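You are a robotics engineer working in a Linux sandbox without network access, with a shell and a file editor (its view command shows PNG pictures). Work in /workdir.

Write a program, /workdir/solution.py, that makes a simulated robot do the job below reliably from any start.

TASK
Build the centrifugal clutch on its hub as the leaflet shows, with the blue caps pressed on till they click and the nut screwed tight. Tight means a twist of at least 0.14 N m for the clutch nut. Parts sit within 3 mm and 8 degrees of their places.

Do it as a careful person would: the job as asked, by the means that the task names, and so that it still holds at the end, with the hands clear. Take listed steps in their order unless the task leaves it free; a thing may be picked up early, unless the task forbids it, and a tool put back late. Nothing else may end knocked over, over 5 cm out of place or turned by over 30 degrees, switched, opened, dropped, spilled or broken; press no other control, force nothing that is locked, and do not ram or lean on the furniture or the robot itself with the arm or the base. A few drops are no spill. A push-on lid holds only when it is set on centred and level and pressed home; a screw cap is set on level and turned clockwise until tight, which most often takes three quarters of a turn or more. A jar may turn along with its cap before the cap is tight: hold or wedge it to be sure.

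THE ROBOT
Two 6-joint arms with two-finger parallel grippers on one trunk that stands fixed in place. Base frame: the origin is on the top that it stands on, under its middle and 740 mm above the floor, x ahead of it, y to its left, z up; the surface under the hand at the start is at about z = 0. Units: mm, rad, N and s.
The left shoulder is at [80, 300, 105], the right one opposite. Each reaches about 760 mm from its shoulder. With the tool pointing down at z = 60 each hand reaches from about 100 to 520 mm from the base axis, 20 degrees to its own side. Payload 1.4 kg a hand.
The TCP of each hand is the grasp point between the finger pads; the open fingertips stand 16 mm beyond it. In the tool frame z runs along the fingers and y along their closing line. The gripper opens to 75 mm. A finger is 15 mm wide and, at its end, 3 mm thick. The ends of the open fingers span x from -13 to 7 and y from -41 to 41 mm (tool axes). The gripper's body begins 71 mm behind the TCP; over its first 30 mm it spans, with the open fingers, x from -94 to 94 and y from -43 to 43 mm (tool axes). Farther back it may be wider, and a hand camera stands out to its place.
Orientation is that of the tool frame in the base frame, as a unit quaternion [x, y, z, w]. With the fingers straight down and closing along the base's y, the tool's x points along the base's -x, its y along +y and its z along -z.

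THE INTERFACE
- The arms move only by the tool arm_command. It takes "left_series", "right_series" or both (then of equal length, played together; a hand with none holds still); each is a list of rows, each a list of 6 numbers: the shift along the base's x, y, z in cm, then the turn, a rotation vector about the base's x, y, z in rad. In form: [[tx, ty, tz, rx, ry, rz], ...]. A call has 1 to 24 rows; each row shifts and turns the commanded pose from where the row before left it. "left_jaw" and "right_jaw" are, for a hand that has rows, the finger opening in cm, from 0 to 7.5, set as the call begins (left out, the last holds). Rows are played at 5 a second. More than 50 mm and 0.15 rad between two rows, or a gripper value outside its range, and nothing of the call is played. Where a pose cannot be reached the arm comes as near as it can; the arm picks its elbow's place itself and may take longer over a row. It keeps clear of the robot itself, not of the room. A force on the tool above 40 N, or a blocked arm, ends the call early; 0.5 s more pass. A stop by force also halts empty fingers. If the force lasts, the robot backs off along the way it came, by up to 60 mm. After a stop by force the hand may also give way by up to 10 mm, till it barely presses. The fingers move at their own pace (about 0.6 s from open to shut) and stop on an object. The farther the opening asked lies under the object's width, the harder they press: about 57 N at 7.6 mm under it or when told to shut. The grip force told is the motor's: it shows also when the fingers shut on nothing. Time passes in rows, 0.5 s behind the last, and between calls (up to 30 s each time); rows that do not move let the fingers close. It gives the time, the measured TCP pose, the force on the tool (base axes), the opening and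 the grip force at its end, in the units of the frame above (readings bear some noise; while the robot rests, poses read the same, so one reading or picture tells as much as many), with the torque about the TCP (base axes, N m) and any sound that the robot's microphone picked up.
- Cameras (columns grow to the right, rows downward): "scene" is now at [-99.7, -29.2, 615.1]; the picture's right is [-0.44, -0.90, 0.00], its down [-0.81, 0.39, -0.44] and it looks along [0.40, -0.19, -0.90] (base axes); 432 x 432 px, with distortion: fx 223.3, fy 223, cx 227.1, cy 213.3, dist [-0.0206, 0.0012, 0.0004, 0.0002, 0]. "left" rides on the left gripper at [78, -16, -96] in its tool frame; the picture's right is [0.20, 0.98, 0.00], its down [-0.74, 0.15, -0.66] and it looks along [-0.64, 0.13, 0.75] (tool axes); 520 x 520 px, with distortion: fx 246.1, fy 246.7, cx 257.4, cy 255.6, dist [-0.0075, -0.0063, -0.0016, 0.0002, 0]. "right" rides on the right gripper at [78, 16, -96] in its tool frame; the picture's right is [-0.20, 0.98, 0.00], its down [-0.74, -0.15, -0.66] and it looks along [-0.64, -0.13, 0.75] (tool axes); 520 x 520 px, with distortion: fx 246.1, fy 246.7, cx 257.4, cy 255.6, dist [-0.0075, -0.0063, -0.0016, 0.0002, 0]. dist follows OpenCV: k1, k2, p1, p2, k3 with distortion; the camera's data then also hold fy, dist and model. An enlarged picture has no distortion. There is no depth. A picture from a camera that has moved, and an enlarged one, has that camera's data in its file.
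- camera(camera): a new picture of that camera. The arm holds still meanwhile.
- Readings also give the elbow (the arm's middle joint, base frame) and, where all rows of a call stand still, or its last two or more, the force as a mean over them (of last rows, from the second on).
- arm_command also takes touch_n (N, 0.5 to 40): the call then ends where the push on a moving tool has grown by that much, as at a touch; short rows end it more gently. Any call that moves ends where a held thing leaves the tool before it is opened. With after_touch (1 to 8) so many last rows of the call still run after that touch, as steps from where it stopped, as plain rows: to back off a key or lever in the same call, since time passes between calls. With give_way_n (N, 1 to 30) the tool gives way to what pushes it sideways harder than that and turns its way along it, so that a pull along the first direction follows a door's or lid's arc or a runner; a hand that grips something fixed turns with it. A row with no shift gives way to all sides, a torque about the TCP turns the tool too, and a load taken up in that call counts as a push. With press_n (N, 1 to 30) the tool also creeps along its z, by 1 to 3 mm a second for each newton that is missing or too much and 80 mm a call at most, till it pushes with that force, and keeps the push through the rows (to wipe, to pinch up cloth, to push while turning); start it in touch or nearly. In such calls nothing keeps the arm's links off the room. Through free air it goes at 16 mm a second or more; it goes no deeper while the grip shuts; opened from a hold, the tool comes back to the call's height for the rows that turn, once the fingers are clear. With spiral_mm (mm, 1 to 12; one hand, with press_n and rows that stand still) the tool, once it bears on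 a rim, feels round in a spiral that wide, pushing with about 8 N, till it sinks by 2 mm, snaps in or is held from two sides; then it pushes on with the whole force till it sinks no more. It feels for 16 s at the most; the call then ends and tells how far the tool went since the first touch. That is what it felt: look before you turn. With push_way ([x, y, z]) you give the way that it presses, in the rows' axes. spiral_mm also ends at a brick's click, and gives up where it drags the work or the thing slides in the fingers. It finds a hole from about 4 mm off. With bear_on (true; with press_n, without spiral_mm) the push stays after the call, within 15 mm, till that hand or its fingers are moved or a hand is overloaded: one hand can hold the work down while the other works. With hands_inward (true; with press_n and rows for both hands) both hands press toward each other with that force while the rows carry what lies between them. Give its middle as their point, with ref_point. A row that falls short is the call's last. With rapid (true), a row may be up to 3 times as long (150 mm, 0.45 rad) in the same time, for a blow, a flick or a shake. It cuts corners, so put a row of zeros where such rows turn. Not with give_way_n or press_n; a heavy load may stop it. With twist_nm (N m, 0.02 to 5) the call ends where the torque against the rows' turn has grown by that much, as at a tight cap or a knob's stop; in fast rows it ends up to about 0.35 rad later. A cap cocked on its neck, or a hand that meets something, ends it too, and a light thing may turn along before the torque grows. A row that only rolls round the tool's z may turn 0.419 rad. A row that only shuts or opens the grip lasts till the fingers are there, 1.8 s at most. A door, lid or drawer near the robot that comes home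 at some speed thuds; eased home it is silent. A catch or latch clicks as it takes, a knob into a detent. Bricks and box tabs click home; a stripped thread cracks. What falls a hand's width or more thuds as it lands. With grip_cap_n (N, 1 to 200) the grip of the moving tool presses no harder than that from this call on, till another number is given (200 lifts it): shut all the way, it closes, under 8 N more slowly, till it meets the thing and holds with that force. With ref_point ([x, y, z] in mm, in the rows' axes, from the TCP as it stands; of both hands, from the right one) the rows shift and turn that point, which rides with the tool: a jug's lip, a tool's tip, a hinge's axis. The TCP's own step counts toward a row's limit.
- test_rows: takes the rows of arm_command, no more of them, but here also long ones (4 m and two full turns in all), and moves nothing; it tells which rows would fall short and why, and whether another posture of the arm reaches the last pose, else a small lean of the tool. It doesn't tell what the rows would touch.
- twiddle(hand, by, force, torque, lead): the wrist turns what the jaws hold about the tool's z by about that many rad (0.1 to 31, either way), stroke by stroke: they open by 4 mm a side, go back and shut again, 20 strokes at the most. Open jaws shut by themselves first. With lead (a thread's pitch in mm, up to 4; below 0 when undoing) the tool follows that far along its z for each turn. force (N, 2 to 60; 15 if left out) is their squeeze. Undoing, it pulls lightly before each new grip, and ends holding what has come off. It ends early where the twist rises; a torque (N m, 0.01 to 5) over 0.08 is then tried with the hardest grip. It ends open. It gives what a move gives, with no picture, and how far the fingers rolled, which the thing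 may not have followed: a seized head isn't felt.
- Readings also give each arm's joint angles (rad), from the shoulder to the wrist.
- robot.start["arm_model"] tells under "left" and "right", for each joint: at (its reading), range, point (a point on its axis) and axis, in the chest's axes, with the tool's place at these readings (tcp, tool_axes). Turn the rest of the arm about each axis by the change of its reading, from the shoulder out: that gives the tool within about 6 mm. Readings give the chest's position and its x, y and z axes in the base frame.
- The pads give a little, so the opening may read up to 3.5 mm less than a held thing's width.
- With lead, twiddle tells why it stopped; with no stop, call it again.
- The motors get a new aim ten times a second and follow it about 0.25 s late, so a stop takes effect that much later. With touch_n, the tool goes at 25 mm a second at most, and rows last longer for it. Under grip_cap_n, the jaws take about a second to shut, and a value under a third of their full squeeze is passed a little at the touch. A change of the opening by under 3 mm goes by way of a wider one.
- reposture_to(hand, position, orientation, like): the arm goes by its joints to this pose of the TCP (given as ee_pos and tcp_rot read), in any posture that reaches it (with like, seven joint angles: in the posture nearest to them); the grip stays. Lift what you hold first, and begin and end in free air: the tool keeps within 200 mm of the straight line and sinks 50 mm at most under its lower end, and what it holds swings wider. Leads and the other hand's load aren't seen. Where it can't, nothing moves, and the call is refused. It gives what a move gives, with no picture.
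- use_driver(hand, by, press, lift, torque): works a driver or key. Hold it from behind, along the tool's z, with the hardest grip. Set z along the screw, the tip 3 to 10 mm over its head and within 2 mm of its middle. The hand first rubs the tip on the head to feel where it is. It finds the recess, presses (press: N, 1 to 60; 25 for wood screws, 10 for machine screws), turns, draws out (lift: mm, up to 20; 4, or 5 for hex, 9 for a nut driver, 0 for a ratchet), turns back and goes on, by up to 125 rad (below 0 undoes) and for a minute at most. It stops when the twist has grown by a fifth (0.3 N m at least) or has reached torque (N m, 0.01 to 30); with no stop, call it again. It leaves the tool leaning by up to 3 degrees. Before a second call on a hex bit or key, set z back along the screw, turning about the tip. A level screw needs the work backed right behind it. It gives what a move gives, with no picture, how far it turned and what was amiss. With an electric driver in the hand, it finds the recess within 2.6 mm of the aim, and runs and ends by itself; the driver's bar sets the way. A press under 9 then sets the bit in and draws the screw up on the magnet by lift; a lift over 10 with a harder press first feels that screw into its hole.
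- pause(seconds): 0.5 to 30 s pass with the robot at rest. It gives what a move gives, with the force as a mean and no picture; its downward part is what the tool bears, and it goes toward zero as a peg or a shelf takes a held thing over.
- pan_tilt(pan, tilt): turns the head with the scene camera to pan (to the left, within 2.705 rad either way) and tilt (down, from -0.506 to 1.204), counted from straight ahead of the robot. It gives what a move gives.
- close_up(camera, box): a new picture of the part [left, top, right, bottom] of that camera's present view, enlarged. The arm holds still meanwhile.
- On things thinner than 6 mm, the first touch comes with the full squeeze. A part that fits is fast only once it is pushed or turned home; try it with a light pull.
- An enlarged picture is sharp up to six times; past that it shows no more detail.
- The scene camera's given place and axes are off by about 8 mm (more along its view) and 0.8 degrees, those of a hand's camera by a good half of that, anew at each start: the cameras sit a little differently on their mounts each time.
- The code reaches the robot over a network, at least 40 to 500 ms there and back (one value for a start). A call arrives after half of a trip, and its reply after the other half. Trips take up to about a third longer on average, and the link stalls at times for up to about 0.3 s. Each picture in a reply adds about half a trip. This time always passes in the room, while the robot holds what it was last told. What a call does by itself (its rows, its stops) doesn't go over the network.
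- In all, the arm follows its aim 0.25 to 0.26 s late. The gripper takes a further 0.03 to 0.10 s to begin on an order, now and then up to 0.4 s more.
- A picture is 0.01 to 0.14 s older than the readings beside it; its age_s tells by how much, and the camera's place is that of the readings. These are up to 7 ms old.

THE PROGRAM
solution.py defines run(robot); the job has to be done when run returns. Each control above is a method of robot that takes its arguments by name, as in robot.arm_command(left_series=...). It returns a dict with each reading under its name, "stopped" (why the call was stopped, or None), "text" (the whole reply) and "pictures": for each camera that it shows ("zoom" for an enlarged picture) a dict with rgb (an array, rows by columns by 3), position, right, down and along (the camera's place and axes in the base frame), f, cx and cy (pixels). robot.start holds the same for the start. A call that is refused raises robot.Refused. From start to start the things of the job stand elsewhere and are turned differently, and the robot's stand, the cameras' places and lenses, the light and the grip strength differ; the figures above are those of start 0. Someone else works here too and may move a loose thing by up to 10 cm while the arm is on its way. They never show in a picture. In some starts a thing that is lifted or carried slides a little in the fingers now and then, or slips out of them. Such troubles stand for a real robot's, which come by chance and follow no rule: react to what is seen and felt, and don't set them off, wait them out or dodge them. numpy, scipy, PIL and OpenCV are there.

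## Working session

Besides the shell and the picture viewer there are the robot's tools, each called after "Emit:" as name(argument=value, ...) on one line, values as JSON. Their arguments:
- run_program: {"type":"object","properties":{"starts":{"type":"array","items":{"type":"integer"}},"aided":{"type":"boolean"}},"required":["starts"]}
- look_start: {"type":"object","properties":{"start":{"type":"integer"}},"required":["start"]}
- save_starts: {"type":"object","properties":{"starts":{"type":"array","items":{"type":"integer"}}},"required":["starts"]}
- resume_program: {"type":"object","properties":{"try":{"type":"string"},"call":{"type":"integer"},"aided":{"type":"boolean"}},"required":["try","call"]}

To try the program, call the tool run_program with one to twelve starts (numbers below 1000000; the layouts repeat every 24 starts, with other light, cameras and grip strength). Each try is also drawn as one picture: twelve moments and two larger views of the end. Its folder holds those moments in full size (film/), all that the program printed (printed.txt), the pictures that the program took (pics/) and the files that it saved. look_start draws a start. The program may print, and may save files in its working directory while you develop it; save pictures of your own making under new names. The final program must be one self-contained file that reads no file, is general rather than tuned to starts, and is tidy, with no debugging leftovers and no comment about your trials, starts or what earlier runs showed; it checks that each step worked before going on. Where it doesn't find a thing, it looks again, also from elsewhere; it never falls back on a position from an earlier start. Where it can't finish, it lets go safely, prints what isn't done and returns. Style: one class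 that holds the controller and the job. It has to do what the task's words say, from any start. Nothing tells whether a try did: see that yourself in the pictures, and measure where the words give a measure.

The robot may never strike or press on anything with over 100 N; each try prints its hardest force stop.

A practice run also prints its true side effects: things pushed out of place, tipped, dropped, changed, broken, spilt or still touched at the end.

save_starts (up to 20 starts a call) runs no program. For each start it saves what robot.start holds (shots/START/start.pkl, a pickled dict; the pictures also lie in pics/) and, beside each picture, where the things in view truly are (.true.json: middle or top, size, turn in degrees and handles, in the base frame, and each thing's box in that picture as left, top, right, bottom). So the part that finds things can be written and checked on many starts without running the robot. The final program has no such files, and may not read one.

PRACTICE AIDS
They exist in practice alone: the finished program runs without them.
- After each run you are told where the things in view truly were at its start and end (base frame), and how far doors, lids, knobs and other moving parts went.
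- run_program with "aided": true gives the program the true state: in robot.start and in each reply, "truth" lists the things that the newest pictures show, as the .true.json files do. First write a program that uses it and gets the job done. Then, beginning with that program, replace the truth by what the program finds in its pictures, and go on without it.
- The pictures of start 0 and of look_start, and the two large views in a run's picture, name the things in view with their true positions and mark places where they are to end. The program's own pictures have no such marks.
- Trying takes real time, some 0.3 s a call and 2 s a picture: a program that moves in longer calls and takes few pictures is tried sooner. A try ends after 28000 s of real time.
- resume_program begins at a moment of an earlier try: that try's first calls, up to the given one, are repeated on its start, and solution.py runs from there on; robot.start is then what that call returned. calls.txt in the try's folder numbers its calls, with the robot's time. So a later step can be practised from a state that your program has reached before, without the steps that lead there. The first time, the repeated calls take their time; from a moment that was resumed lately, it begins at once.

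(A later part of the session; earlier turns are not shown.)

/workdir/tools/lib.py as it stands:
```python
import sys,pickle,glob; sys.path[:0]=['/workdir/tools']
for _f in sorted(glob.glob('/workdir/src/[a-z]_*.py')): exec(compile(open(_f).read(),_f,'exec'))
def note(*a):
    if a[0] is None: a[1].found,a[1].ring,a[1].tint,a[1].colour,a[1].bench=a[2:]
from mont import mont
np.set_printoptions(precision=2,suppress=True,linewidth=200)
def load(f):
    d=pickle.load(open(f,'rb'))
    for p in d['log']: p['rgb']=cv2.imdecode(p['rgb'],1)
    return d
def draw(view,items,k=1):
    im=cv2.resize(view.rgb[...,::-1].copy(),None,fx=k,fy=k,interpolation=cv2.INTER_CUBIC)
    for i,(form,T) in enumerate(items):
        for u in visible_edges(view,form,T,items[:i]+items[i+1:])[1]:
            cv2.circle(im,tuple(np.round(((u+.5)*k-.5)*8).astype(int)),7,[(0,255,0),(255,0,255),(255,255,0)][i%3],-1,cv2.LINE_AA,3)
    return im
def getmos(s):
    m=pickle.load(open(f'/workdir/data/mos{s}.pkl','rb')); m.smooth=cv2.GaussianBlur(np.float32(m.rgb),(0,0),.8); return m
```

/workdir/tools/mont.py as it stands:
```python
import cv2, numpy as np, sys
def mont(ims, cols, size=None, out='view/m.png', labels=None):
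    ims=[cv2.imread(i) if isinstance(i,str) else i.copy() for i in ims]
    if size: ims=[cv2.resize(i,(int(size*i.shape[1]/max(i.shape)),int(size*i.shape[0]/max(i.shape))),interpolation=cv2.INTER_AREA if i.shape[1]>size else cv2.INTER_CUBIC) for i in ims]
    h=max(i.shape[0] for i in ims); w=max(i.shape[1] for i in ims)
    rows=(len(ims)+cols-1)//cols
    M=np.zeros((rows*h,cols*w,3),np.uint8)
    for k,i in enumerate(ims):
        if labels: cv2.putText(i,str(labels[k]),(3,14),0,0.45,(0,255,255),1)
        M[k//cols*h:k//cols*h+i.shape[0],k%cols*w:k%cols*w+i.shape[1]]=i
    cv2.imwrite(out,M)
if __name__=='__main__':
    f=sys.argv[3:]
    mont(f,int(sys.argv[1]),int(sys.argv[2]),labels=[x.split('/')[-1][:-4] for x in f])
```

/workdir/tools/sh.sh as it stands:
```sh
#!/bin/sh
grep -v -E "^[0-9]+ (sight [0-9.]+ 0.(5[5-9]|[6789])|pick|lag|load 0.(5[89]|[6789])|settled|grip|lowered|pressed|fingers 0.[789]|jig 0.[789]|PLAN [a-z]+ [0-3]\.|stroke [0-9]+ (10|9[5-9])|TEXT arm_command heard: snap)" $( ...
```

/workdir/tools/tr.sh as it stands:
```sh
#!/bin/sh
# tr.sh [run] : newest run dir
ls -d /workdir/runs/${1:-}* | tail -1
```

```bash
cd /workdir && for s in 97 110 112 119 111 123 129; do echo "=== $s"; tools/sh.sh 047_start$s; done
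```

```text
=== 97
33 SURVEY 17 
60:bush[-0.2 0.8 1.3] 84:bush[-0.5 0.1 1.1] 
86 sight 5.2 0.00 1.00 [11.3 12.7 -5.5 -0.0 0.0 -0.0]
86 TROUBLE the bush is not where it was seen
108 SURVEY 14 
114 SURVEY 14 
121 SURVEY 14 
131 SURVEY 14 
139 close bush 0.45 90 ->
139 SURVEY 14 
146 SURVEY 14 
151 SURVEY 14 
158 SURVEY 14 
167 close bush 0.49 90 ->
167 SURVEY 14 
175 close bush 0.42 90 ->
175 SURVEY 14 
182 SURVEY 14 
189 SURVEY 14 
197 SURVEY 14 
204 close bush 0.42 90 ->
204 SURVEY 14 
211 SURVEY 14 
216 SURVEY 14 
223 SURVEY 14 
230 SURVEY 14 
236 SURVEY 14 
244 SURVEY 14 
251 SURVEY 14 
258 SURVEY 14 
266 SURVEY 14 
266 TROUBLE no bush is to be seen
288 SURVEY 14 
295 SURVEY 14 
302 SURVEY 14 
310 SURVEY 14 
317 SURVEY 14 
324 SURVEY 14 
332 close bush 0.58 90 -> 0.41 90 0.41 0.90 0.98 0.00
332 SURVEY 14 
338 SURVEY 14 
346 SURVEY 14 
347 TEXT arm_command right hand out of reach, approached as far as the arm can: row 8 (row 8: the arm would meet the robot's body; short by 4.0 mm and 0.017 rad)
348 TEXT arm_command right hand out of reach, approached as far as the arm can: row 1 (row 1: the arm would meet the robot's body; short by 5.0 mm and 0.017 rad)
349 TEXT arm_command right hand out of reach, approached as far as the arm can: row 1 (row 1: the arm would meet the robot's body; short by 5.0 mm and 0.035 rad)
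349 LAG [0.0 0.0 0.0 0.0 0.0 0.0]
350 TROUBLE the right arm does not get to its goal
372 SURVEY 14 
378 SURVEY 14 
386 SURVEY 14 
393 SURVEY 14 
400 SURVEY 14 
407 SURVEY 14 
414 SURVEY 14 
422 close bush 0.53 90 -> 0.42 90 0.44 0.86 0.99 0.23
423 close bush 0.42 90 ->
424 close bush 0.40 90 ->
424 SURVEY 14 
431 SURVEY 14 
439 SURVEY 14 
447 SURVEY 14 
453 SURVEY 14 
461 SURVEY 14 
468 SURVEY 14 
474 SURVEY 14 
481 close bush 0.42 0 ->
481 SURVEY 14 
489 close bush 0.60 90 -> 0.46 90 0.49 0.88 1.00 0.27
489 SURVEY 14 
495 SURVEY 14 
503 SURVEY 14 
511 SURVEY 14 
518 SURVEY 14 
526 SURVEY 14 
531 SURVEY 14 
531 TROUBLE no bush is to be seen
531 ABORT
531 END t=1133 01:00:03 {'close_up': 306, 'arm_command': 418, 'pan_tilt': 1, 'camera': 102}
=== 110
33 SURVEY 15 damper 0.41T
59:bush[-0.9 -0.3 1.5] 81:bush[-1.1 -0.2 1.5] 105:bush[-0.1 -0.2 1.0] 143:damper[-0.7 -0.0 1.2] 166:damper[-0.4 -0.3 0.7] 
187 SURVEY 10 damper 0.41T
194 close damper 0.51 90 -> 0.48 90 0.98 0.34 0.91 0.00
195 close damper 0.43 90 -> 0.45 90 0.91 0.35 0.90 0.00
195 SURVEY 10 damper 0.51Th
202 close damper 0.42 90 ->
202 SURVEY 10 damper 0.41T
209 SURVEY 10 damper 0.41T
216 SURVEY 10 damper 0.41T
223 SURVEY 10 damper 0.41T
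230 close damper 0.46 90 ->
230 SURVEY 10 damper 0.41T
238 close damper 0.44 90 ->
238 SURVEY 10 damper 0.41T
246 close damper 0.41 90 ->
246 SURVEY 10 damper 0.41T
253 SURVEY 10 damper 0.41T
261 close damper 0.41 90 ->
261 SURVEY 10 damper 0.41T
269 close damper 0.50 90 ->
269 SURVEY 10 damper 0.41T
277 close damper 0.87 0 -> 0.68 0 0.68 1.00 1.00 0.00
277 SURVEY 10 damper 0.87h
299 sight 2.5 0.53 1.00 [0.0 -0.2 0.8 0.2 -0.0 -0.0]
299:damper[-0.2 0.1 0.8] 323:shoe[0.0 1.1 -0.1] 346:shoe[-0.9 0.2 -0.3] 
346 PLAN shoe 7.32 7.32
356 TEXT arm_command left hand out of reach, approached as far as the arm can: row 2 (row 2: the arm would meet the robot's body; short by 8.0 mm and 0.017 rad)
357 TEXT arm_command left hand out of reach, approached as far as the arm can: row 1 (row 1: the arm would meet the robot's body; short by 31.0 mm and 0.052 rad)
358 TEXT arm_command left hand out of reach, approached as far as the arm can: row 1 (row 1: the arm would meet the robot's body; short by 32.0 mm and 0.052 rad)
358 LAG [0.0 0.0 0.0 0.0 0.0 0.0]
359 TROUBLE the left arm does not get to its goal
360 TEXT arm_command left hand out of reach, approached as far as the arm can: row 1 (row 1: the arm would meet the robot's body; short by 5.0 mm and 0.0 rad)
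361 TEXT arm_command left hand out of reach, approached as far as the arm can: row 1 (row 1: the arm would meet the robot's body; short by 5.0 mm and 0.0 rad)
362 TEXT arm_command left hand out of reach, approached as far as the arm can: row 1 (row 1: the arm would meet the robot's body; short by 6.0 mm and 0.0 rad)
362 LAG [0.0 0.0 0.0 0.0 0.0 0.0]
363 TROUBLE the left arm does not get to its goal
364 TEXT arm_command left hand out of reach, approached as far as the arm can: row 1 (row 1: the arm would meet the robot's body; short by 21.0 mm and 0.0 rad)
365 TEXT arm_command left hand out of reach, approached as far as the arm can: row 1 (row 1: the arm would meet the robot's body; short by 20.0 mm and 0.0 rad)
366 TEXT arm_command left hand out of reach, approached as far as the arm can: row 1 (row 1: the arm would meet the robot's body; short by 21.0 mm and 0.0 rad)
366 LAG [0.0 0.0 0.0 0.0 0.0 0.0]
367 TROUBLE the left arm does not get to its goal
368 TEXT arm_command left hand out of reach, approached as far as the arm can: row 1 (row 1: the arm would meet the robot's body; short by 5.0 mm and 0.0 rad)
369 TEXT arm_command left hand out of reach, approached as far as the arm can: row 1 (row 1: the arm would meet the robot's body; short by 5.0 mm and 0.0 rad)
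370 TEXT arm_command left hand out of reach, approached as far as the arm can: row 1 (row 1: the arm would meet the robot's body; short by 6.0 mm and 0.0 rad)
370 LAG [0.0 0.0 0.0 0.0 0.0 0.0]
371 TROUBLE the left arm does not get to its goal
371 ABORT
371 END t=620 00:51:31 {'close_up': 168, 'arm_command': 268, 'pan_tilt': 2, 'camera': 31}
=== 112
35 SURVEY 17 
65:bush[-0.4 -0.4 1.3] 93:bush[-0.5 0.1 1.4] 
93 PLAN bush 5.85 4.36
103 SETDOWN 0.26 4.76 [0.3 -0.0 -1.0] [0.9 -0.9 5.4]
129:bush[-0.8 -0.1 1.5] 156:damper[-0.6 -0.4 1.0] 179:damper[0.2 -0.1 0.7] 
189 load 0.56 0.58 [0.9 0.0 3.8 -0.2 1.3 0.0]
200 TROUBLE the left arm cannot hold the damper level over its seat
202 SETDOWN 1.43 3.48 [-0.3 0.0 -1.0] [1.8 -5.0 6.1]
209 sight 2.5 0.11 1.00 [0.1 -5.1 2.7 -0.5 0.5 -0.0]
231 SURVEY 12 
253:damper[-0.2 0.3 0.7] 275:shoe[0.4 0.5 -0.1] 
275 PLAN shoe 4.43 4.43
297:shoe[1.0 -0.3 -0.3] 
297 PLAN shoe 5.21 5.21
310 SETDOWN 0.47 0.95 [-0.4 -0.0 -0.9] [-0.3 0.9 2.4]
351:shoe[-1.2 0.3 -0.5] 376:plate[-0.1 -0.3 0.6] 
379 ends 0.85 0.69
399:cap[-0.4 0.1 2.1] 
409 ends 0.94 0.68
428:cap[0.2 -0.1 2.0] 
436 PLAN cap 4.31 2.81
440 ends 0.89 0.66
450 SETDOWN 0.57 1.48 [0.1 0.0 -1.0] [-0.9 2.3 4.4]
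457 ends 0.92 0.67
480:cap[0.3 -0.2 2.5] 512:bearing[0.3 0.1 0.5] 
522 load 0.55 0.95 [0.6 0.4 0.2 0.3 0.1 0.1]
525 TROUBLE the right hand does not find the hub
527 SETDOWN 3.65 5.61 [-0.5 0.0 -0.9] [-0.6 0.8 7.8]
552 SURVEY 3 drum 0.50
558 SURVEY 2 
567 SURVEY 2 
575 close drum 0.48 0 -> 0.47 0 0.47 0.99 0.98 0.00
575 SURVEY 3 drum 0.48h
582 SURVEY 2 
589 SURVEY 2 
595 SURVEY 2 
602 SURVEY 2 
610 close drum 0.40 0 ->
610 SURVEY 2 
617 SURVEY 2 
624 SURVEY 2 
631 SURVEY 2 
637 SURVEY 2 
643 SURVEY 2 
650 SURVEY 2 
656 SURVEY 2 
662 SURVEY 2 
668 SURVEY 2 
674 SURVEY 2 
679 SURVEY 2 
688 SURVEY 2 
695 SURVEY 2 
701 SURVEY 2 
701 TROUBLE no drum is to be seen
726 SURVEY 2 
732 SURVEY 2 
739 SURVEY 2 
745 SURVEY 2 
752 SURVEY 2 
759 SURVEY 2 
767 SURVEY 2 
772 SURVEY 2 
779 SURVEY 2 
786 SURVEY 2 
793 SURVEY 2 
799 SURVEY 2 
807 SURVEY 2 
814 SURVEY 2 
821 SURVEY 2 
827 SURVEY 2 
832 SURVEY 2 
839 SURVEY 2 
846 SURVEY 2 
852 SURVEY 2 
860 SURVEY 2 
867 SURVEY 2 
874 SURVEY 2 
874 TROUBLE no drum is to be seen
899 SURVEY 2 
905 SURVEY 2 
913 SURVEY 2 
919 SURVEY 2 
926 SURVEY 2 
933 SURVEY 2 
941 SURVEY 2 
949 SURVEY 2 
954 SURVEY 2 
960 SURVEY 2 
967 SURVEY 2 
976 SURVEY 2 
982 SURVEY 2 
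990 SURVEY 2 
998 SURVEY 2 
1001 ABORT
1001 END t=1555 01:07:05 {'close_up': 399, 'arm_command': 815, 'pan_tilt': 1, 'camera': 93}
=== 119
36 SURVEY 16 damper 0.77T bearing 0.68T
63:bush[-0.4 -0.5 1.2] 90:bush[-0.0 0.2 1.1] 116:bush[-0.3 -0.2 1.0] 141:damper[-0.4 -0.1 0.9] 199:damper[5.5 -5.6 0.8] 224:damper[-0.3 0.3 1.2] 
233 close damper 0.69 90 -> 0.66 90 0.76 1.00 1.00 0.37
233 SURVEY 11 damper 0.69Th bearing 0.68T
233 PLAN damper inf 4.68
245 SETDOWN 161.04 11.98 [0.6 -0.0 -0.8] [-0.3 2.0 11.8]
256 close damper 0.71 90 -> 0.67 90 0.68 0.89 1.00 0.14
256 SURVEY 11 damper 0.71Th bearing 0.68T
256 PLAN damper inf 4.74
266 SETDOWN 19.78 -0.54 [-0.6 -0.0 -0.8] [-0.4 2.2 5.7]
277 close damper 0.85 0 -> 0.81 0 0.87 1.00 1.00 0.26
277 SURVEY 11 damper 0.85h bearing 0.68T
299:damper[-0.2 -0.1 0.7] 326:shoe[0.9 0.3 -0.4] 354:shoe[-0.8 0.1 -0.4] 
354 PLAN shoe inf 9.75
356 PLAN shoe inf inf
356 TROUBLE no hand can take a shoe
381 SURVEY 8 bearing 0.69T
381 PLAN shoe inf 11.74
386 TEXT arm_command right hand out of reach, approached as far as the arm can: row 1 (row 1: the arm would meet the robot's body; short by 6.0 mm and 0.0 rad)
389 TROUBLE the fingers do not get round the shoe
390 TEXT arm_command the right forearm leant on something, up to 5 N
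414 SURVEY 8 bearing 0.69T
422 close shoe 0.92 0 -> 0.89 0 0.89 1.00 1.00 0.00
422 SURVEY 8 shoe 0.92h bearing 0.69T
422 PLAN shoe inf 12.71
427 TEXT arm_command right hand out of reach, approached as far as the arm can: row 1 (row 1: the arm would meet the robot's body; short by 11.0 mm and 0.017 rad)
428 TEXT arm_command right hand out of reach, approached as far as the arm can: row 1 (row 1: the arm would meet the robot's body; short by 4.0 mm and 0.0 rad)
429 TEXT arm_command right hand out of reach, approached as far as the arm can: row 1 (row 1: the arm would meet the robot's body; short by 4.0 mm and 0.0 rad)
430 TEXT arm_command right hand out of reach, approached as far as the arm can: row 1 (row 1: the arm would meet the robot's body; short by 4.0 mm and 0.0 rad)
430 TROUBLE the fingers do not get round the shoe
455 SURVEY 8 shoe 0.92h bearing 0.68T
455 PLAN shoe inf 17.74
468 SETDOWN 0.81 0.14 [0.4 0.0 -0.9] [-0.2 -1.2 1.5]
501:shoe[0.7 -0.9 0.1] 
524 SURVEY 7 bearing 0.69T
530 SURVEY 7 bearing 0.69T
538 close plate 0.51 0 -> 0.50 0 0.82 1.00 0.97 0.70
538 SURVEY 8 bearing 0.69T plate 0.51h
546 close plate 0.54 0 -> 0.84 0 0.84 0.99 1.00 0.00
546 SURVEY 8 plate 0.84h bearing 0.69T
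571:plate[0.0 0.7 0.6] 
574 ends 0.93 0.69
600:cap[-0.3 -0.2 2.0] 
612 ends 0.93 0.68
636:cap[0.1 0.1 1.9] 
647 ends 0.93 0.65
670:cap[0.2 0.2 1.8] 
685 close bearing 0.89 90 -> 0.63 90 0.63 0.95 1.00 0.00
685 SURVEY 4 bearing 0.89Th
685 PLAN bearing inf 5.41
693 TROUBLE the fingers do not get round the bearing
719 SURVEY 4 bearing 0.89Th
719 PLAN bearing inf inf
719 TROUBLE no hand can take a bearing
741 SURVEY 4 bearing 0.53T
749 close bearing 0.89 90 -> 0.63 90 0.63 0.95 1.00 0.00
749 SURVEY 4 bearing 0.89Th
749 PLAN bearing inf 5.58
760 SETDOWN 173.56 -0.53 [0.7 -0.0 -0.7] [0.7 0.4 2.4]
770 close bearing 0.88 0 -> 0.94 0 0.94 1.00 1.00 0.00
770 SURVEY 4 bearing 0.94h
796:bearing[0.0 0.5 0.8] 
810 TROUBLE the right hand does not find the hub
812 SETDOWN 1.53 -1.63 [-0.4 0.0 -0.9] [0.1 0.7 5.5]
838 SURVEY 3 
851 TROUBLE the right hand does not find the hub
853 SETDOWN 1.49 -1.36 [-0.4 -0.0 -0.9] [0.9 0.0 4.5]
879 SURVEY 3 
888 close drum 0.80 0 -> 0.78 0 0.78 0.99 0.99 0.00
888 SURVEY 3 drum 0.80h
917:drum[0.0 -0.2 -1.0] 
942 sight 0.6 0.21 0.35 [2.6 -2.8 0.9 0.0 -0.4 0.0]
942:washer[-0.8 -0.1 1.8] 
942 PLAN nut inf 2.04
956 SETDOWN 0.41 -1.06 [0.0 -0.0 -1.0] [0.7 -1.0 3.9]
980 TEXT arm_command stopped in row 6 (right hand): the torque grew by the amount asked; the commanded pose is now the measured one
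995 pulled 101.68 [-2.4 -0.8 -6.3]
1000:nut[-0.1 0.1 9.2] 
1001 ABORT
1001 END t=1645 01:10:14 {'close_up': 433, 'arm_command': 910, 'pan_tilt': 1, 'camera': 31}
=== 111
29 SURVEY 17 
56:bush[-0.7 0.7 1.5] 91:bush[-0.4 0.6 1.4] 115:bush[0.8 0.1 1.9] 137:damper[-0.4 -0.2 0.7] 168:damper[0.3 -0.0 0.8] 196:damper[0.3 -0.1 0.7] 224:shoe[-0.4 1.4 -0.3] 254:shoe[-0.2 -0.1 -0.4] 
254 PLAN shoe inf 4.78
265 SETDOWN 0.34 0.84 [-0.1 0.0 -1.0] [-1.4 2.0 2.9]
290 TEXT arm_command stopped in row 2 (left hand): the force on the tool passed its limit at 43 N (the readings are from after the stop); the commanded pose is now the measured one
290 TROUBLE the left arm was stopped: stopped in row 2 (left hand): the force on the tool passed its limit at 43 N (the readings are from after the stop); the commanded pose is now the measured one
296:shoe[1.8 0.3 -0.6] 326:plate[0.5 -0.0 0.6] 
329 ends 0.93 0.65
348:cap[-0.0 -0.0 1.8] 
358 ends 0.95 0.69
378:cap[0.3 -0.1 2.0] 
392 ends 0.91 0.66
414:cap[-0.2 0.2 1.9] 
420 PLAN bearing 4.42 4.42
444:bearing[0.3 -0.2 0.8] 
458 TROUBLE the right hand does not find the hub
460 SETDOWN 1.16 -1.09 [-0.4 -0.0 -0.9] [1.0 1.0 5.5]
480 SURVEY 3 
508:drum[0.2 0.1 -0.9] 
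535 sight 0.6 0.48 0.09 [-0.3 -4.6 -0.9 0.1 0.6 -0.0]
535:washer[0.6 0.5 2.6] 
564 pulled 102.74 [-3.5 -2.6 -5.3]
569:nut[0.5 -0.2 10.2] 
687 stroke 3 94.97 17.90 0.06 0.06 [3.0 1.3 0.9]
692 stroke 3 94.71 17.90 0.07 0.07 [0.2 -1.1 1.5]
697 stroke 2 94.44 18.20 0.06 0.06 [2.5 0.9 2.2]
702 stroke 3 94.00 17.90 0.08 0.08 [-1.7 -2.4 -0.7]
707 stroke 3 93.77 18.20 0.08 0.08 [-0.7 -0.4 0.1]
712 stroke 3 93.43 17.90 0.04 0.04 [-1.0 -1.2 -0.3]
717 stroke 3 93.32 18.20 0.11 0.11 [-1.3 -0.6 -0.2]
722 stroke 3 93.04 17.90 0.07 0.07 [4.8 1.8 3.2]
723 TROUBLE the nut does not get tight
733 stroke 3 94.33 18.20 0.06 0.06 [3.6 4.2 0.3]
738 stroke 3 93.20 17.90 0.02 0.02 [2.8 1.8 3.6]
743 stroke 3 92.58 18.20 0.06 0.06 [-2.6 -1.5 0.0]
748 stroke 3 92.11 17.90 0.12 0.12 [7.1 3.8 2.6]
753 stroke 3 91.90 18.20 0.04 0.04 [-0.1 1.7 0.5]
758 TEXT arm_command stopped in row 6 (right hand): the torque grew by the amount asked; the commanded pose is now the measured one
759 stroke 3 91.68 18.20 0.04 0.30 [2.8 1.5 1.9]
764 TEXT arm_command stopped in row 2 (right hand): the torque grew by the amount asked; the commanded pose is now the measured one
765 stroke 8 91.79 18.20 0.04 0.47 [2.0 1.6 0.9]
769 UNDONE []
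772 END t=1461 01:05:59 {'close_up': 309, 'arm_command': 1015, 'pan_tilt': 1, 'camera': 14}
=== 123
28 SURVEY 17 damper 0.49T
55:bush[-0.3 0.4 0.7] 84:bush[-0.2 0.1 1.3] 106:bush[0.1 0.8 1.4] 133:damper[0.2 -0.0 0.7] 160:damper[-0.1 -0.1 0.8] 
168 close damper 0.87 0 -> 0.87 0 0.87 1.00 1.00 0.00
168 SURVEY 12 damper 0.87h
190:damper[-0.2 0.3 1.1] 218:shoe[-0.6 -0.1 -0.1] 241:shoe[0.6 -0.7 -0.0] 270:shoe[-0.3 0.6 -0.2] 295:plate[-0.1 -0.5 0.6] 
298 ends 0.90 0.66
325:cap[-0.2 0.2 2.1] 
334 sight 5.1 0.09 1.00 [-5.6 -12.0 -11.0 0.2 -0.3 -0.0]
334 TROUBLE the cap is not where it was seen
353 SURVEY 6 
356 ends 0.88 0.70
379:cap[-0.4 0.5 1.8] 
388 ends 0.90 0.70
414:cap[-0.2 0.5 2.2] 452:bearing[0.2 -0.3 0.6] 
467 LAG [18.3 -52.3 0.6 8.7 4.5 0.0]
468 TROUBLE the right arm does not get to its goal
470 SETDOWN 2.53 14.80 [-0.6 -0.0 -0.8] [-2.6 -5.5 11.1]
490 SURVEY 3 
497 SURVEY 2 
504 SURVEY 2 
512 close drum 0.74 0 -> 0.74 0 0.79 1.00 1.00 0.27
512 SURVEY 3 drum 0.74h
538:drum[-0.8 0.5 -1.1] 
565 sight 0.6 0.16 0.38 [0.1 0.1 -0.0 0.1 0.2 0.0]
565:washer[-0.0 -0.1 2.5] 
589 pulled 101.42 [-1.1 0.9 -6.1]
594:nut[0.1 -0.3 9.5] 
658 stroke 9 94.76 17.90 0.08 0.08 [-2.2 2.1 -0.4]
664 TEXT arm_command stopped in row 7 (left hand): the torque grew by the amount asked; the commanded pose is now the measured one
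665 stroke 9 93.97 18.20 0.08 0.35 [0.0 -2.2 0.7]
670 TEXT arm_command stopped in row 3 (left hand): the torque grew by the amount asked; the commanded pose is now the measured one
671 stroke 3 93.31 18.20 0.08 0.49 [-4.0 -0.9 -0.2]
675 UNDONE []
678 END t=1120 01:01:29 {'close_up': 225, 'arm_command': 757, 'pan_tilt': 1, 'camera': 16}
=== 129
33 SURVEY 17 damper 0.77T
55:bush[-0.9 0.3 1.1] 
57 sight 5.3 0.07 1.00 [14.3 8.3 9.6 -0.8 -0.3 -0.0]
57 TROUBLE the bush is not where it was seen
79 SURVEY 16 damper 0.78T
103:bush[-0.6 0.7 1.5] 129:bush[0.2 0.9 1.2] 155:damper[-0.4 -0.2 0.9] 179:damper[-0.5 0.3 1.2] 
187 close damper 0.80 90 -> 0.73 90 0.74 0.75 1.00 0.05
187 SURVEY 12 damper 0.80Th
187 PLAN damper inf 3.10
198 SETDOWN 165.42 2.43 [-0.6 -0.0 -0.8] [-0.5 1.8 7.0]
212 close damper 0.90 0 -> 0.88 0 0.88 1.00 1.00 0.00
212 SURVEY 12 damper 0.90h
238:damper[0.1 0.6 1.2] 261:shoe[-0.1 1.4 -0.2] 292:shoe[-1.0 0.2 -0.4] 
292 PLAN shoe 7.91 4.36
304 SETDOWN 0.28 -1.07 [-0.1 0.0 -1.0] [0.6 0.3 1.7]
345:shoe[0.5 -0.8 0.2] 371:plate[-0.2 -0.1 0.5] 
375 ends 0.92 0.70
396:cap[-0.1 -0.2 2.2] 
408 ends 0.69 0.93
412 ends 0.90 0.69
437:cap[0.1 0.3 1.9] 
444 PLAN cap inf 6.15
448 ends 0.99 0.67
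454 TROUBLE the fingers do not get round the cap
477 SURVEY 5 cap 0.93Th
477 PLAN cap inf 6.57
480 ends 0.83 0.73
490 SETDOWN 102.82 1.11 [0.6 0.0 -0.8] [-1.6 0.1 4.6]
501 close cap 0.66 90 -> 0.59 90 0.59 1.00 1.00 0.00
501 SURVEY 5 cap 0.66Th
501 PLAN cap inf 3.68
505 ends 0.90 0.65
515 SETDOWN 18.34 2.42 [0.6 -0.0 -0.8] [0.0 0.0 5.6]
526 close cap 0.74 0 -> 0.91 0 0.91 1.00 1.00 0.00
526 SURVEY 5 cap 0.91h
530 ends 0.93 0.68
550:cap[-0.0 0.1 2.2] 582:bearing[-0.0 -0.2 0.6] 613:drum[-0.2 -1.0 -0.7] 
638 sight 0.6 0.28 0.14 [-2.4 3.7 -0.7 0.9 0.3 -0.0]
638:washer[-0.3 0.0 2.3] 
656 pulled 101.59 [-2.1 4.1 -5.0]
661:nut[0.5 0.1 10.0] 
725 stroke 8 94.67 18.00 0.03 0.03 [-0.8 -0.9 -0.3]
731 TEXT arm_command stopped in row 8 (left hand): the torque grew by the amount asked; the commanded pose is now the measured one
732 stroke 8 93.91 18.00 0.03 0.37 [-0.5 -1.3 1.0]
736 UNDONE []
739 END t=1289 01:04:13 {'close_up': 268, 'arm_command': 847, 'pan_tilt': 1, 'camera': 19}
```

```bash
cd /workdir && cat tools/tr.sh tools/v.sh tools/harness.py; for r in 112:518:527 119:803:812 119:845:853 111:450:460; do IFS=: read s a b <<< "$r"; echo "== $s"; awk -v a=$a -v b=$b '$1>=a && $1<=b' $(tools/tr.sh 047_start$s)/trace.txt; done
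```

```text
#!/bin/sh
# tr.sh [run] : newest run dir
ls -d /workdir/runs/${1:-}* | tail -1
#!/bin/bash
# v.sh run cols size calls...
d=$(/workdir/tools/tr.sh $1); c=$2; s=$3; shift 3; f=""
for n in "$@"; do f="$f $d/t$(printf %04d $n).jpg"; done
cd /workdir; python3 tools/mont.py $c $s $f
"""dev harness: tracing, checkpoints, resume"""
import lib,os,time,traceback
from lib import *
S=Record(calls=0,n=0,log=None,t0=time.time(),truth={},spent={},limit=1000,troubles=0)
class Spy:
    def __init__(s,r): s.r=r; s.start=r.start; s.Refused=r.Refused
    def __getattr__(s,k):
        def f(**kw):
            S.calls+=1
            if S.calls>S.limit: raise KeyboardInterrupt('call limit')
            t=time.time(); r=getattr(s.r,k)(**kw); S.last=r; S.spent[k]=S.spent.get(k,0)+time.time()-t
            if r.get('pictures'): S.truth=r.get('truth')
            if k=='arm_command':
                with open('log.pkl','ab') as fh: pickle.dump((S.calls,kw,{a:b for a,b in r.items() if a not in('pictures','truth')}),fh)
            extra=[l for l in r['text'].split('\n') if not l.startswith(('stops so far','clock','left_','right_','left joints allow','right joints allow','chest','head')) and 'times; it has' not in l and l.strip() not in ('','taken')]
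            if extra: note('TEXT',k,' | '.join(extra)[:400])
            return r
        return f
def fmt(x):
    if isinstance(x,(np.ndarray,list)):
        x=np.array(x,float)
        if x.shape==(6,): x=x/UNITS[6:12]
        return '['+' '.join('%.1f'%v for v in x.ravel())+']'
    return '%.2f'%x if isinstance(x,(float,np.floating)) else str(x)
def note(*a):
    if a[0] is None:
        if not hasattr(a[1],'rgb'): a[1].dbg=(a[2].score,a[2].shown,a[3],a[4]); return
        view,p,f=a[1:]; f=sorted([q for q in f if norm(middle(q)-middle(p))<10],key=lambda q:-q.merit); im=view.rgb[...,::-1].copy()
        pickle.dump((Record(**{**view.__dict__,'smooth':None}),p),open('cl%d.pkl'%S.calls,'wb'))
        for q in f[:1]:
            for u in visible_edges(view,KINDS[p.name].form,inv(view.pose)@q.pose)[1]: cv2.circle(im,tuple(np.round(u*8).astype(int)),8,(0,255,0),-1,cv2.LINE_AA,3)
        cv2.imwrite('t%04d.jpg'%S.calls,im)
        other=[q for q in f if angle_between(q.pose[:3,2],f[0].pose[:3,2])>1]
        return note('close',p.name,p.merit,tipping(p.pose),'->',*([f[0].merit,tipping(f[0].pose),*f[0].dbg] if f else []),*(['other',other[0].merit] if other else []))
    if S.log is None: S.log=open('trace.txt','w')
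    print(S.calls,*map(fmt,a),file=S.log,flush=True)
    S.troubles=0 if a[0]=='CK' else S.troubles+(a[0]=='TROUBLE')
    if a[0]=='TROUBLE' and S.troubles>=4: raise KeyboardInterrupt('troubles')
def trace(view,tag,form,found,guess,others=()):
    if found: note(tag,found.score,found.shown,step_of(inv(guess)@found.pose))
    else: note(tag,'nothing')
    im=view.rgb[...,::-1].copy(); cv2.drawContours(im,cv2.findContours(view.masked,cv2.RETR_LIST,cv2.CHAIN_APPROX_SIMPLE)[0],-1,(255,0,255))
    for u in visible_edges(view,form,found.pose if found else guess,others)[1]: cv2.circle(im,tuple(np.round(u*8).astype(int)),8,(0,255,0),-1,cv2.LINE_AA,3)
    cv2.putText(im,'%s %.2f'%(tag,found.score if found else 0),(3,510),0,.6,(0,255,255),2); cv2.imwrite('t%04d.jpg'%S.calls,im,[1,85])
    name=[k for k,v in KINDS.items() if v.form is form]
    with open('views.pkl','ab') as f: pickle.dump(dict(call=S.calls,tag=tag,name=name[0] if name else 'hub',jpg=cv2.imencode('.jpg',view.rgb,[1,96,cv2.IMWRITE_JPEG_SAMPLING_FACTOR,cv2.IMWRITE_JPEG_SAMPLING_FACTOR_444])[1],lens=view.lens,mask=cv2.imencode('.png',view.masked)[1],guess=guess,found=found),f)
def checkpoint(b):
    pickle.dump({k:v for k,v in b.__dict__.items() if k not in('robot','reading')} | {'arms':[Record(**{**a.__dict__,'view':Record(**{**a.view.__dict__,'smooth':None,'rgb':[0]*520,'masked':None})}) for a in b.arms]},open('ck%d.pkl'%S.calls,'wb'))
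    note('CK','t=%.0f'%(time.time()-S.t0),'clock',b.reading.get('clock'))
    pickle.dump({k:v for k,v in b.reading.items() if k not in('pictures','truth')},open('rd%d.pkl'%S.calls,'wb'))
def show(view,found,likeliest):
    im=draw(view,[(KINDS[p.name].form,inv(view.pose)@p.pose) for p in likeliest][:0])
    for p in found:
        u=project(view,apply(inv(view.pose),middle(p))).astype(int); ok=any(p is q for q in likeliest)
        cv2.putText(im,'%s %.2f'%(p.name,p.merit),(int(u[0])+12,int(u[1])-10),0,.7,(0,255,0) if ok else (0,0,255),2); cv2.circle(im,(int(u[0]),int(u[1])),3,(255,255,0),-1)
    cv2.imwrite('t%04d.jpg'%S.calls,im,[1,80])
    pickle.dump(Record(**{**view.__dict__,'smooth':None,'masked':None,'rgb':cv2.imencode('.jpg',view.rgb,[1,96,cv2.IMWRITE_JPEG_SAMPLING_FACTOR,cv2.IMWRITE_JPEG_SAMPLING_FACTOR_444])[1]}),open('sv%d.pkl'%S.calls,'wb'))
    note('SURVEY',len(likeliest),' '.join('%s%s %.2f%s%s'%('' if any(p is q for q in likeliest) else '~',p.name,p.merit,'' if upright(p) else 'T','h'*p.by_hand) for p in found if p.by_hand or (p.merit<.66 and any(p is q for q in likeliest)) or (p.merit>.5 and not any(p is q for q in likeliest)) or (not upright(p) and any(p is q for q in likeliest))))
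lib.note,lib.trace,lib.checkpoint,lib.show=note,trace,checkpoint,show
def make(robot,resume=None):
    if not resume: return ClutchBuilder(Spy(robot))
    run,call=resume; b=ClutchBuilder.__new__(ClutchBuilder); b.__dict__=pickle.load(open(f'/workdir/runs/{run}/ck{call}.pkl','rb'))
    b.reading=pickle.load(open(f'/workdir/runs/{run}/rd{call}.pkl','rb')); b.robot=Spy(robot); S.calls=call; return b
def full(robot,resume=None):
    b=make(robot,resume)
    def f():
        undone=b.build(); b.insist(b.withdraw,tries=4); note('UNDONE',str(undone))
        v=b.enlarge('scene',b.whole_view('scene'),project(b.whole_view('scene'),apply(inv(b.head)@b.hub,[[0,0,60]]))); cv2.imwrite('end.jpg',v.rgb[...,::-1])
    go(f)
def go(f):
    try: f()
    except BaseException: note(traceback.format_exc()[-700:] if sys.exc_info()[0] is not KeyboardInterrupt else 'ABORT')
    note('END t=%.0f'%(time.time()-S.t0),time.strftime('%H:%M:%S'),str({k:int(v) for k,v in S.spent.items()}))
def tru(word): return [(t['centre'],t['yaw'],t['tilt']) for t in (S.last.get('truth') or []) if word in t['name']]
== 112
519 pick drum [0.5 -0.2 -0.1 -0.1 -0.1 0.1]
520 grip 42.20 57.70
522 load 0.55 0.95 [0.6 0.4 0.2 0.3 0.1 0.1]
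523 lag [11.7 -1.8 9.0 1.1 3.2 -0.7]
524 load 0.58 0.94 [-0.3 0.2 0.0 0.3 0.2 0.4]
525 sight 1.4 0.94 0.07 [1.0 -2.6 0.6 -0.1 -0.2 -0.4]
525 TROUBLE the right hand does not find the hub
526 lag [7.5 -4.1 -2.8 -1.2 0.2 1.0]
527 SETDOWN 3.65 5.61 [-0.5 0.0 -0.9] [-0.6 0.8 7.8]
== 119
804 pick drum [-1.2 -0.2 0.3 -0.1 -0.4 -0.4]
805 grip 42.10 57.40
807 load 0.67 0.94 [1.7 0.4 -0.1 -0.1 -0.4 -0.7]
808 lag [10.2 -1.6 9.8 0.9 2.7 -1.2]
809 load 0.62 0.94 [-0.3 0.1 0.1 0.3 0.3 0.1]
810 sight 1.4 0.95 0.07 [1.9 -1.4 0.2 -0.1 -0.4 -0.2]
810 TROUBLE the right hand does not find the hub
811 lag [8.6 -7.2 -3.5 -1.1 0.7 1.5]
812 SETDOWN 1.53 -1.63 [-0.4 0.0 -0.9] [0.1 0.7 5.5]
== 119
845 pick drum [0.2 -0.4 0.0 0.2 0.2 0.3]
846 grip 42.10 56.50
848 load 0.60 0.94 [0.1 0.1 0.2 -0.1 -0.2 0.4]
849 lag [9.7 0.6 12.3 -1.3 2.7 1.0]
850 load 0.64 0.94 [-0.8 -0.2 -5.1 -0.2 0.7 -0.6]
851 sight 1.9 0.83 0.08 [0.8 2.5 -0.5 0.2 0.0 -0.1]
851 TROUBLE the right hand does not find the hub
852 lag [6.5 0.9 -1.6 1.4 1.0 -1.1]
853 SETDOWN 1.49 -1.36 [-0.4 -0.0 -0.9] [0.9 0.0 4.5]
== 111
452 pick drum [-0.8 -0.5 0.3 0.0 -0.3 0.0]
453 grip 42.30 59.40
455 load 0.65 0.94 [0.4 0.1 -0.0 -0.2 0.0 -0.2]
456 lag [11.1 1.7 12.0 -2.1 3.0 1.0]
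457 load 0.69 0.94 [0.2 -0.1 0.1 -0.0 -0.0 0.1]
458 sight 1.4 0.92 0.07 [0.2 1.6 0.2 0.1 0.2 -0.1]
458 TROUBLE the right hand does not find the hub
459 lag [5.9 0.6 -4.2 1.7 1.0 -1.0]
460 SETDOWN 1.16 -1.09 [-0.4 -0.0 -0.9] [1.0 1.0 5.5]
```

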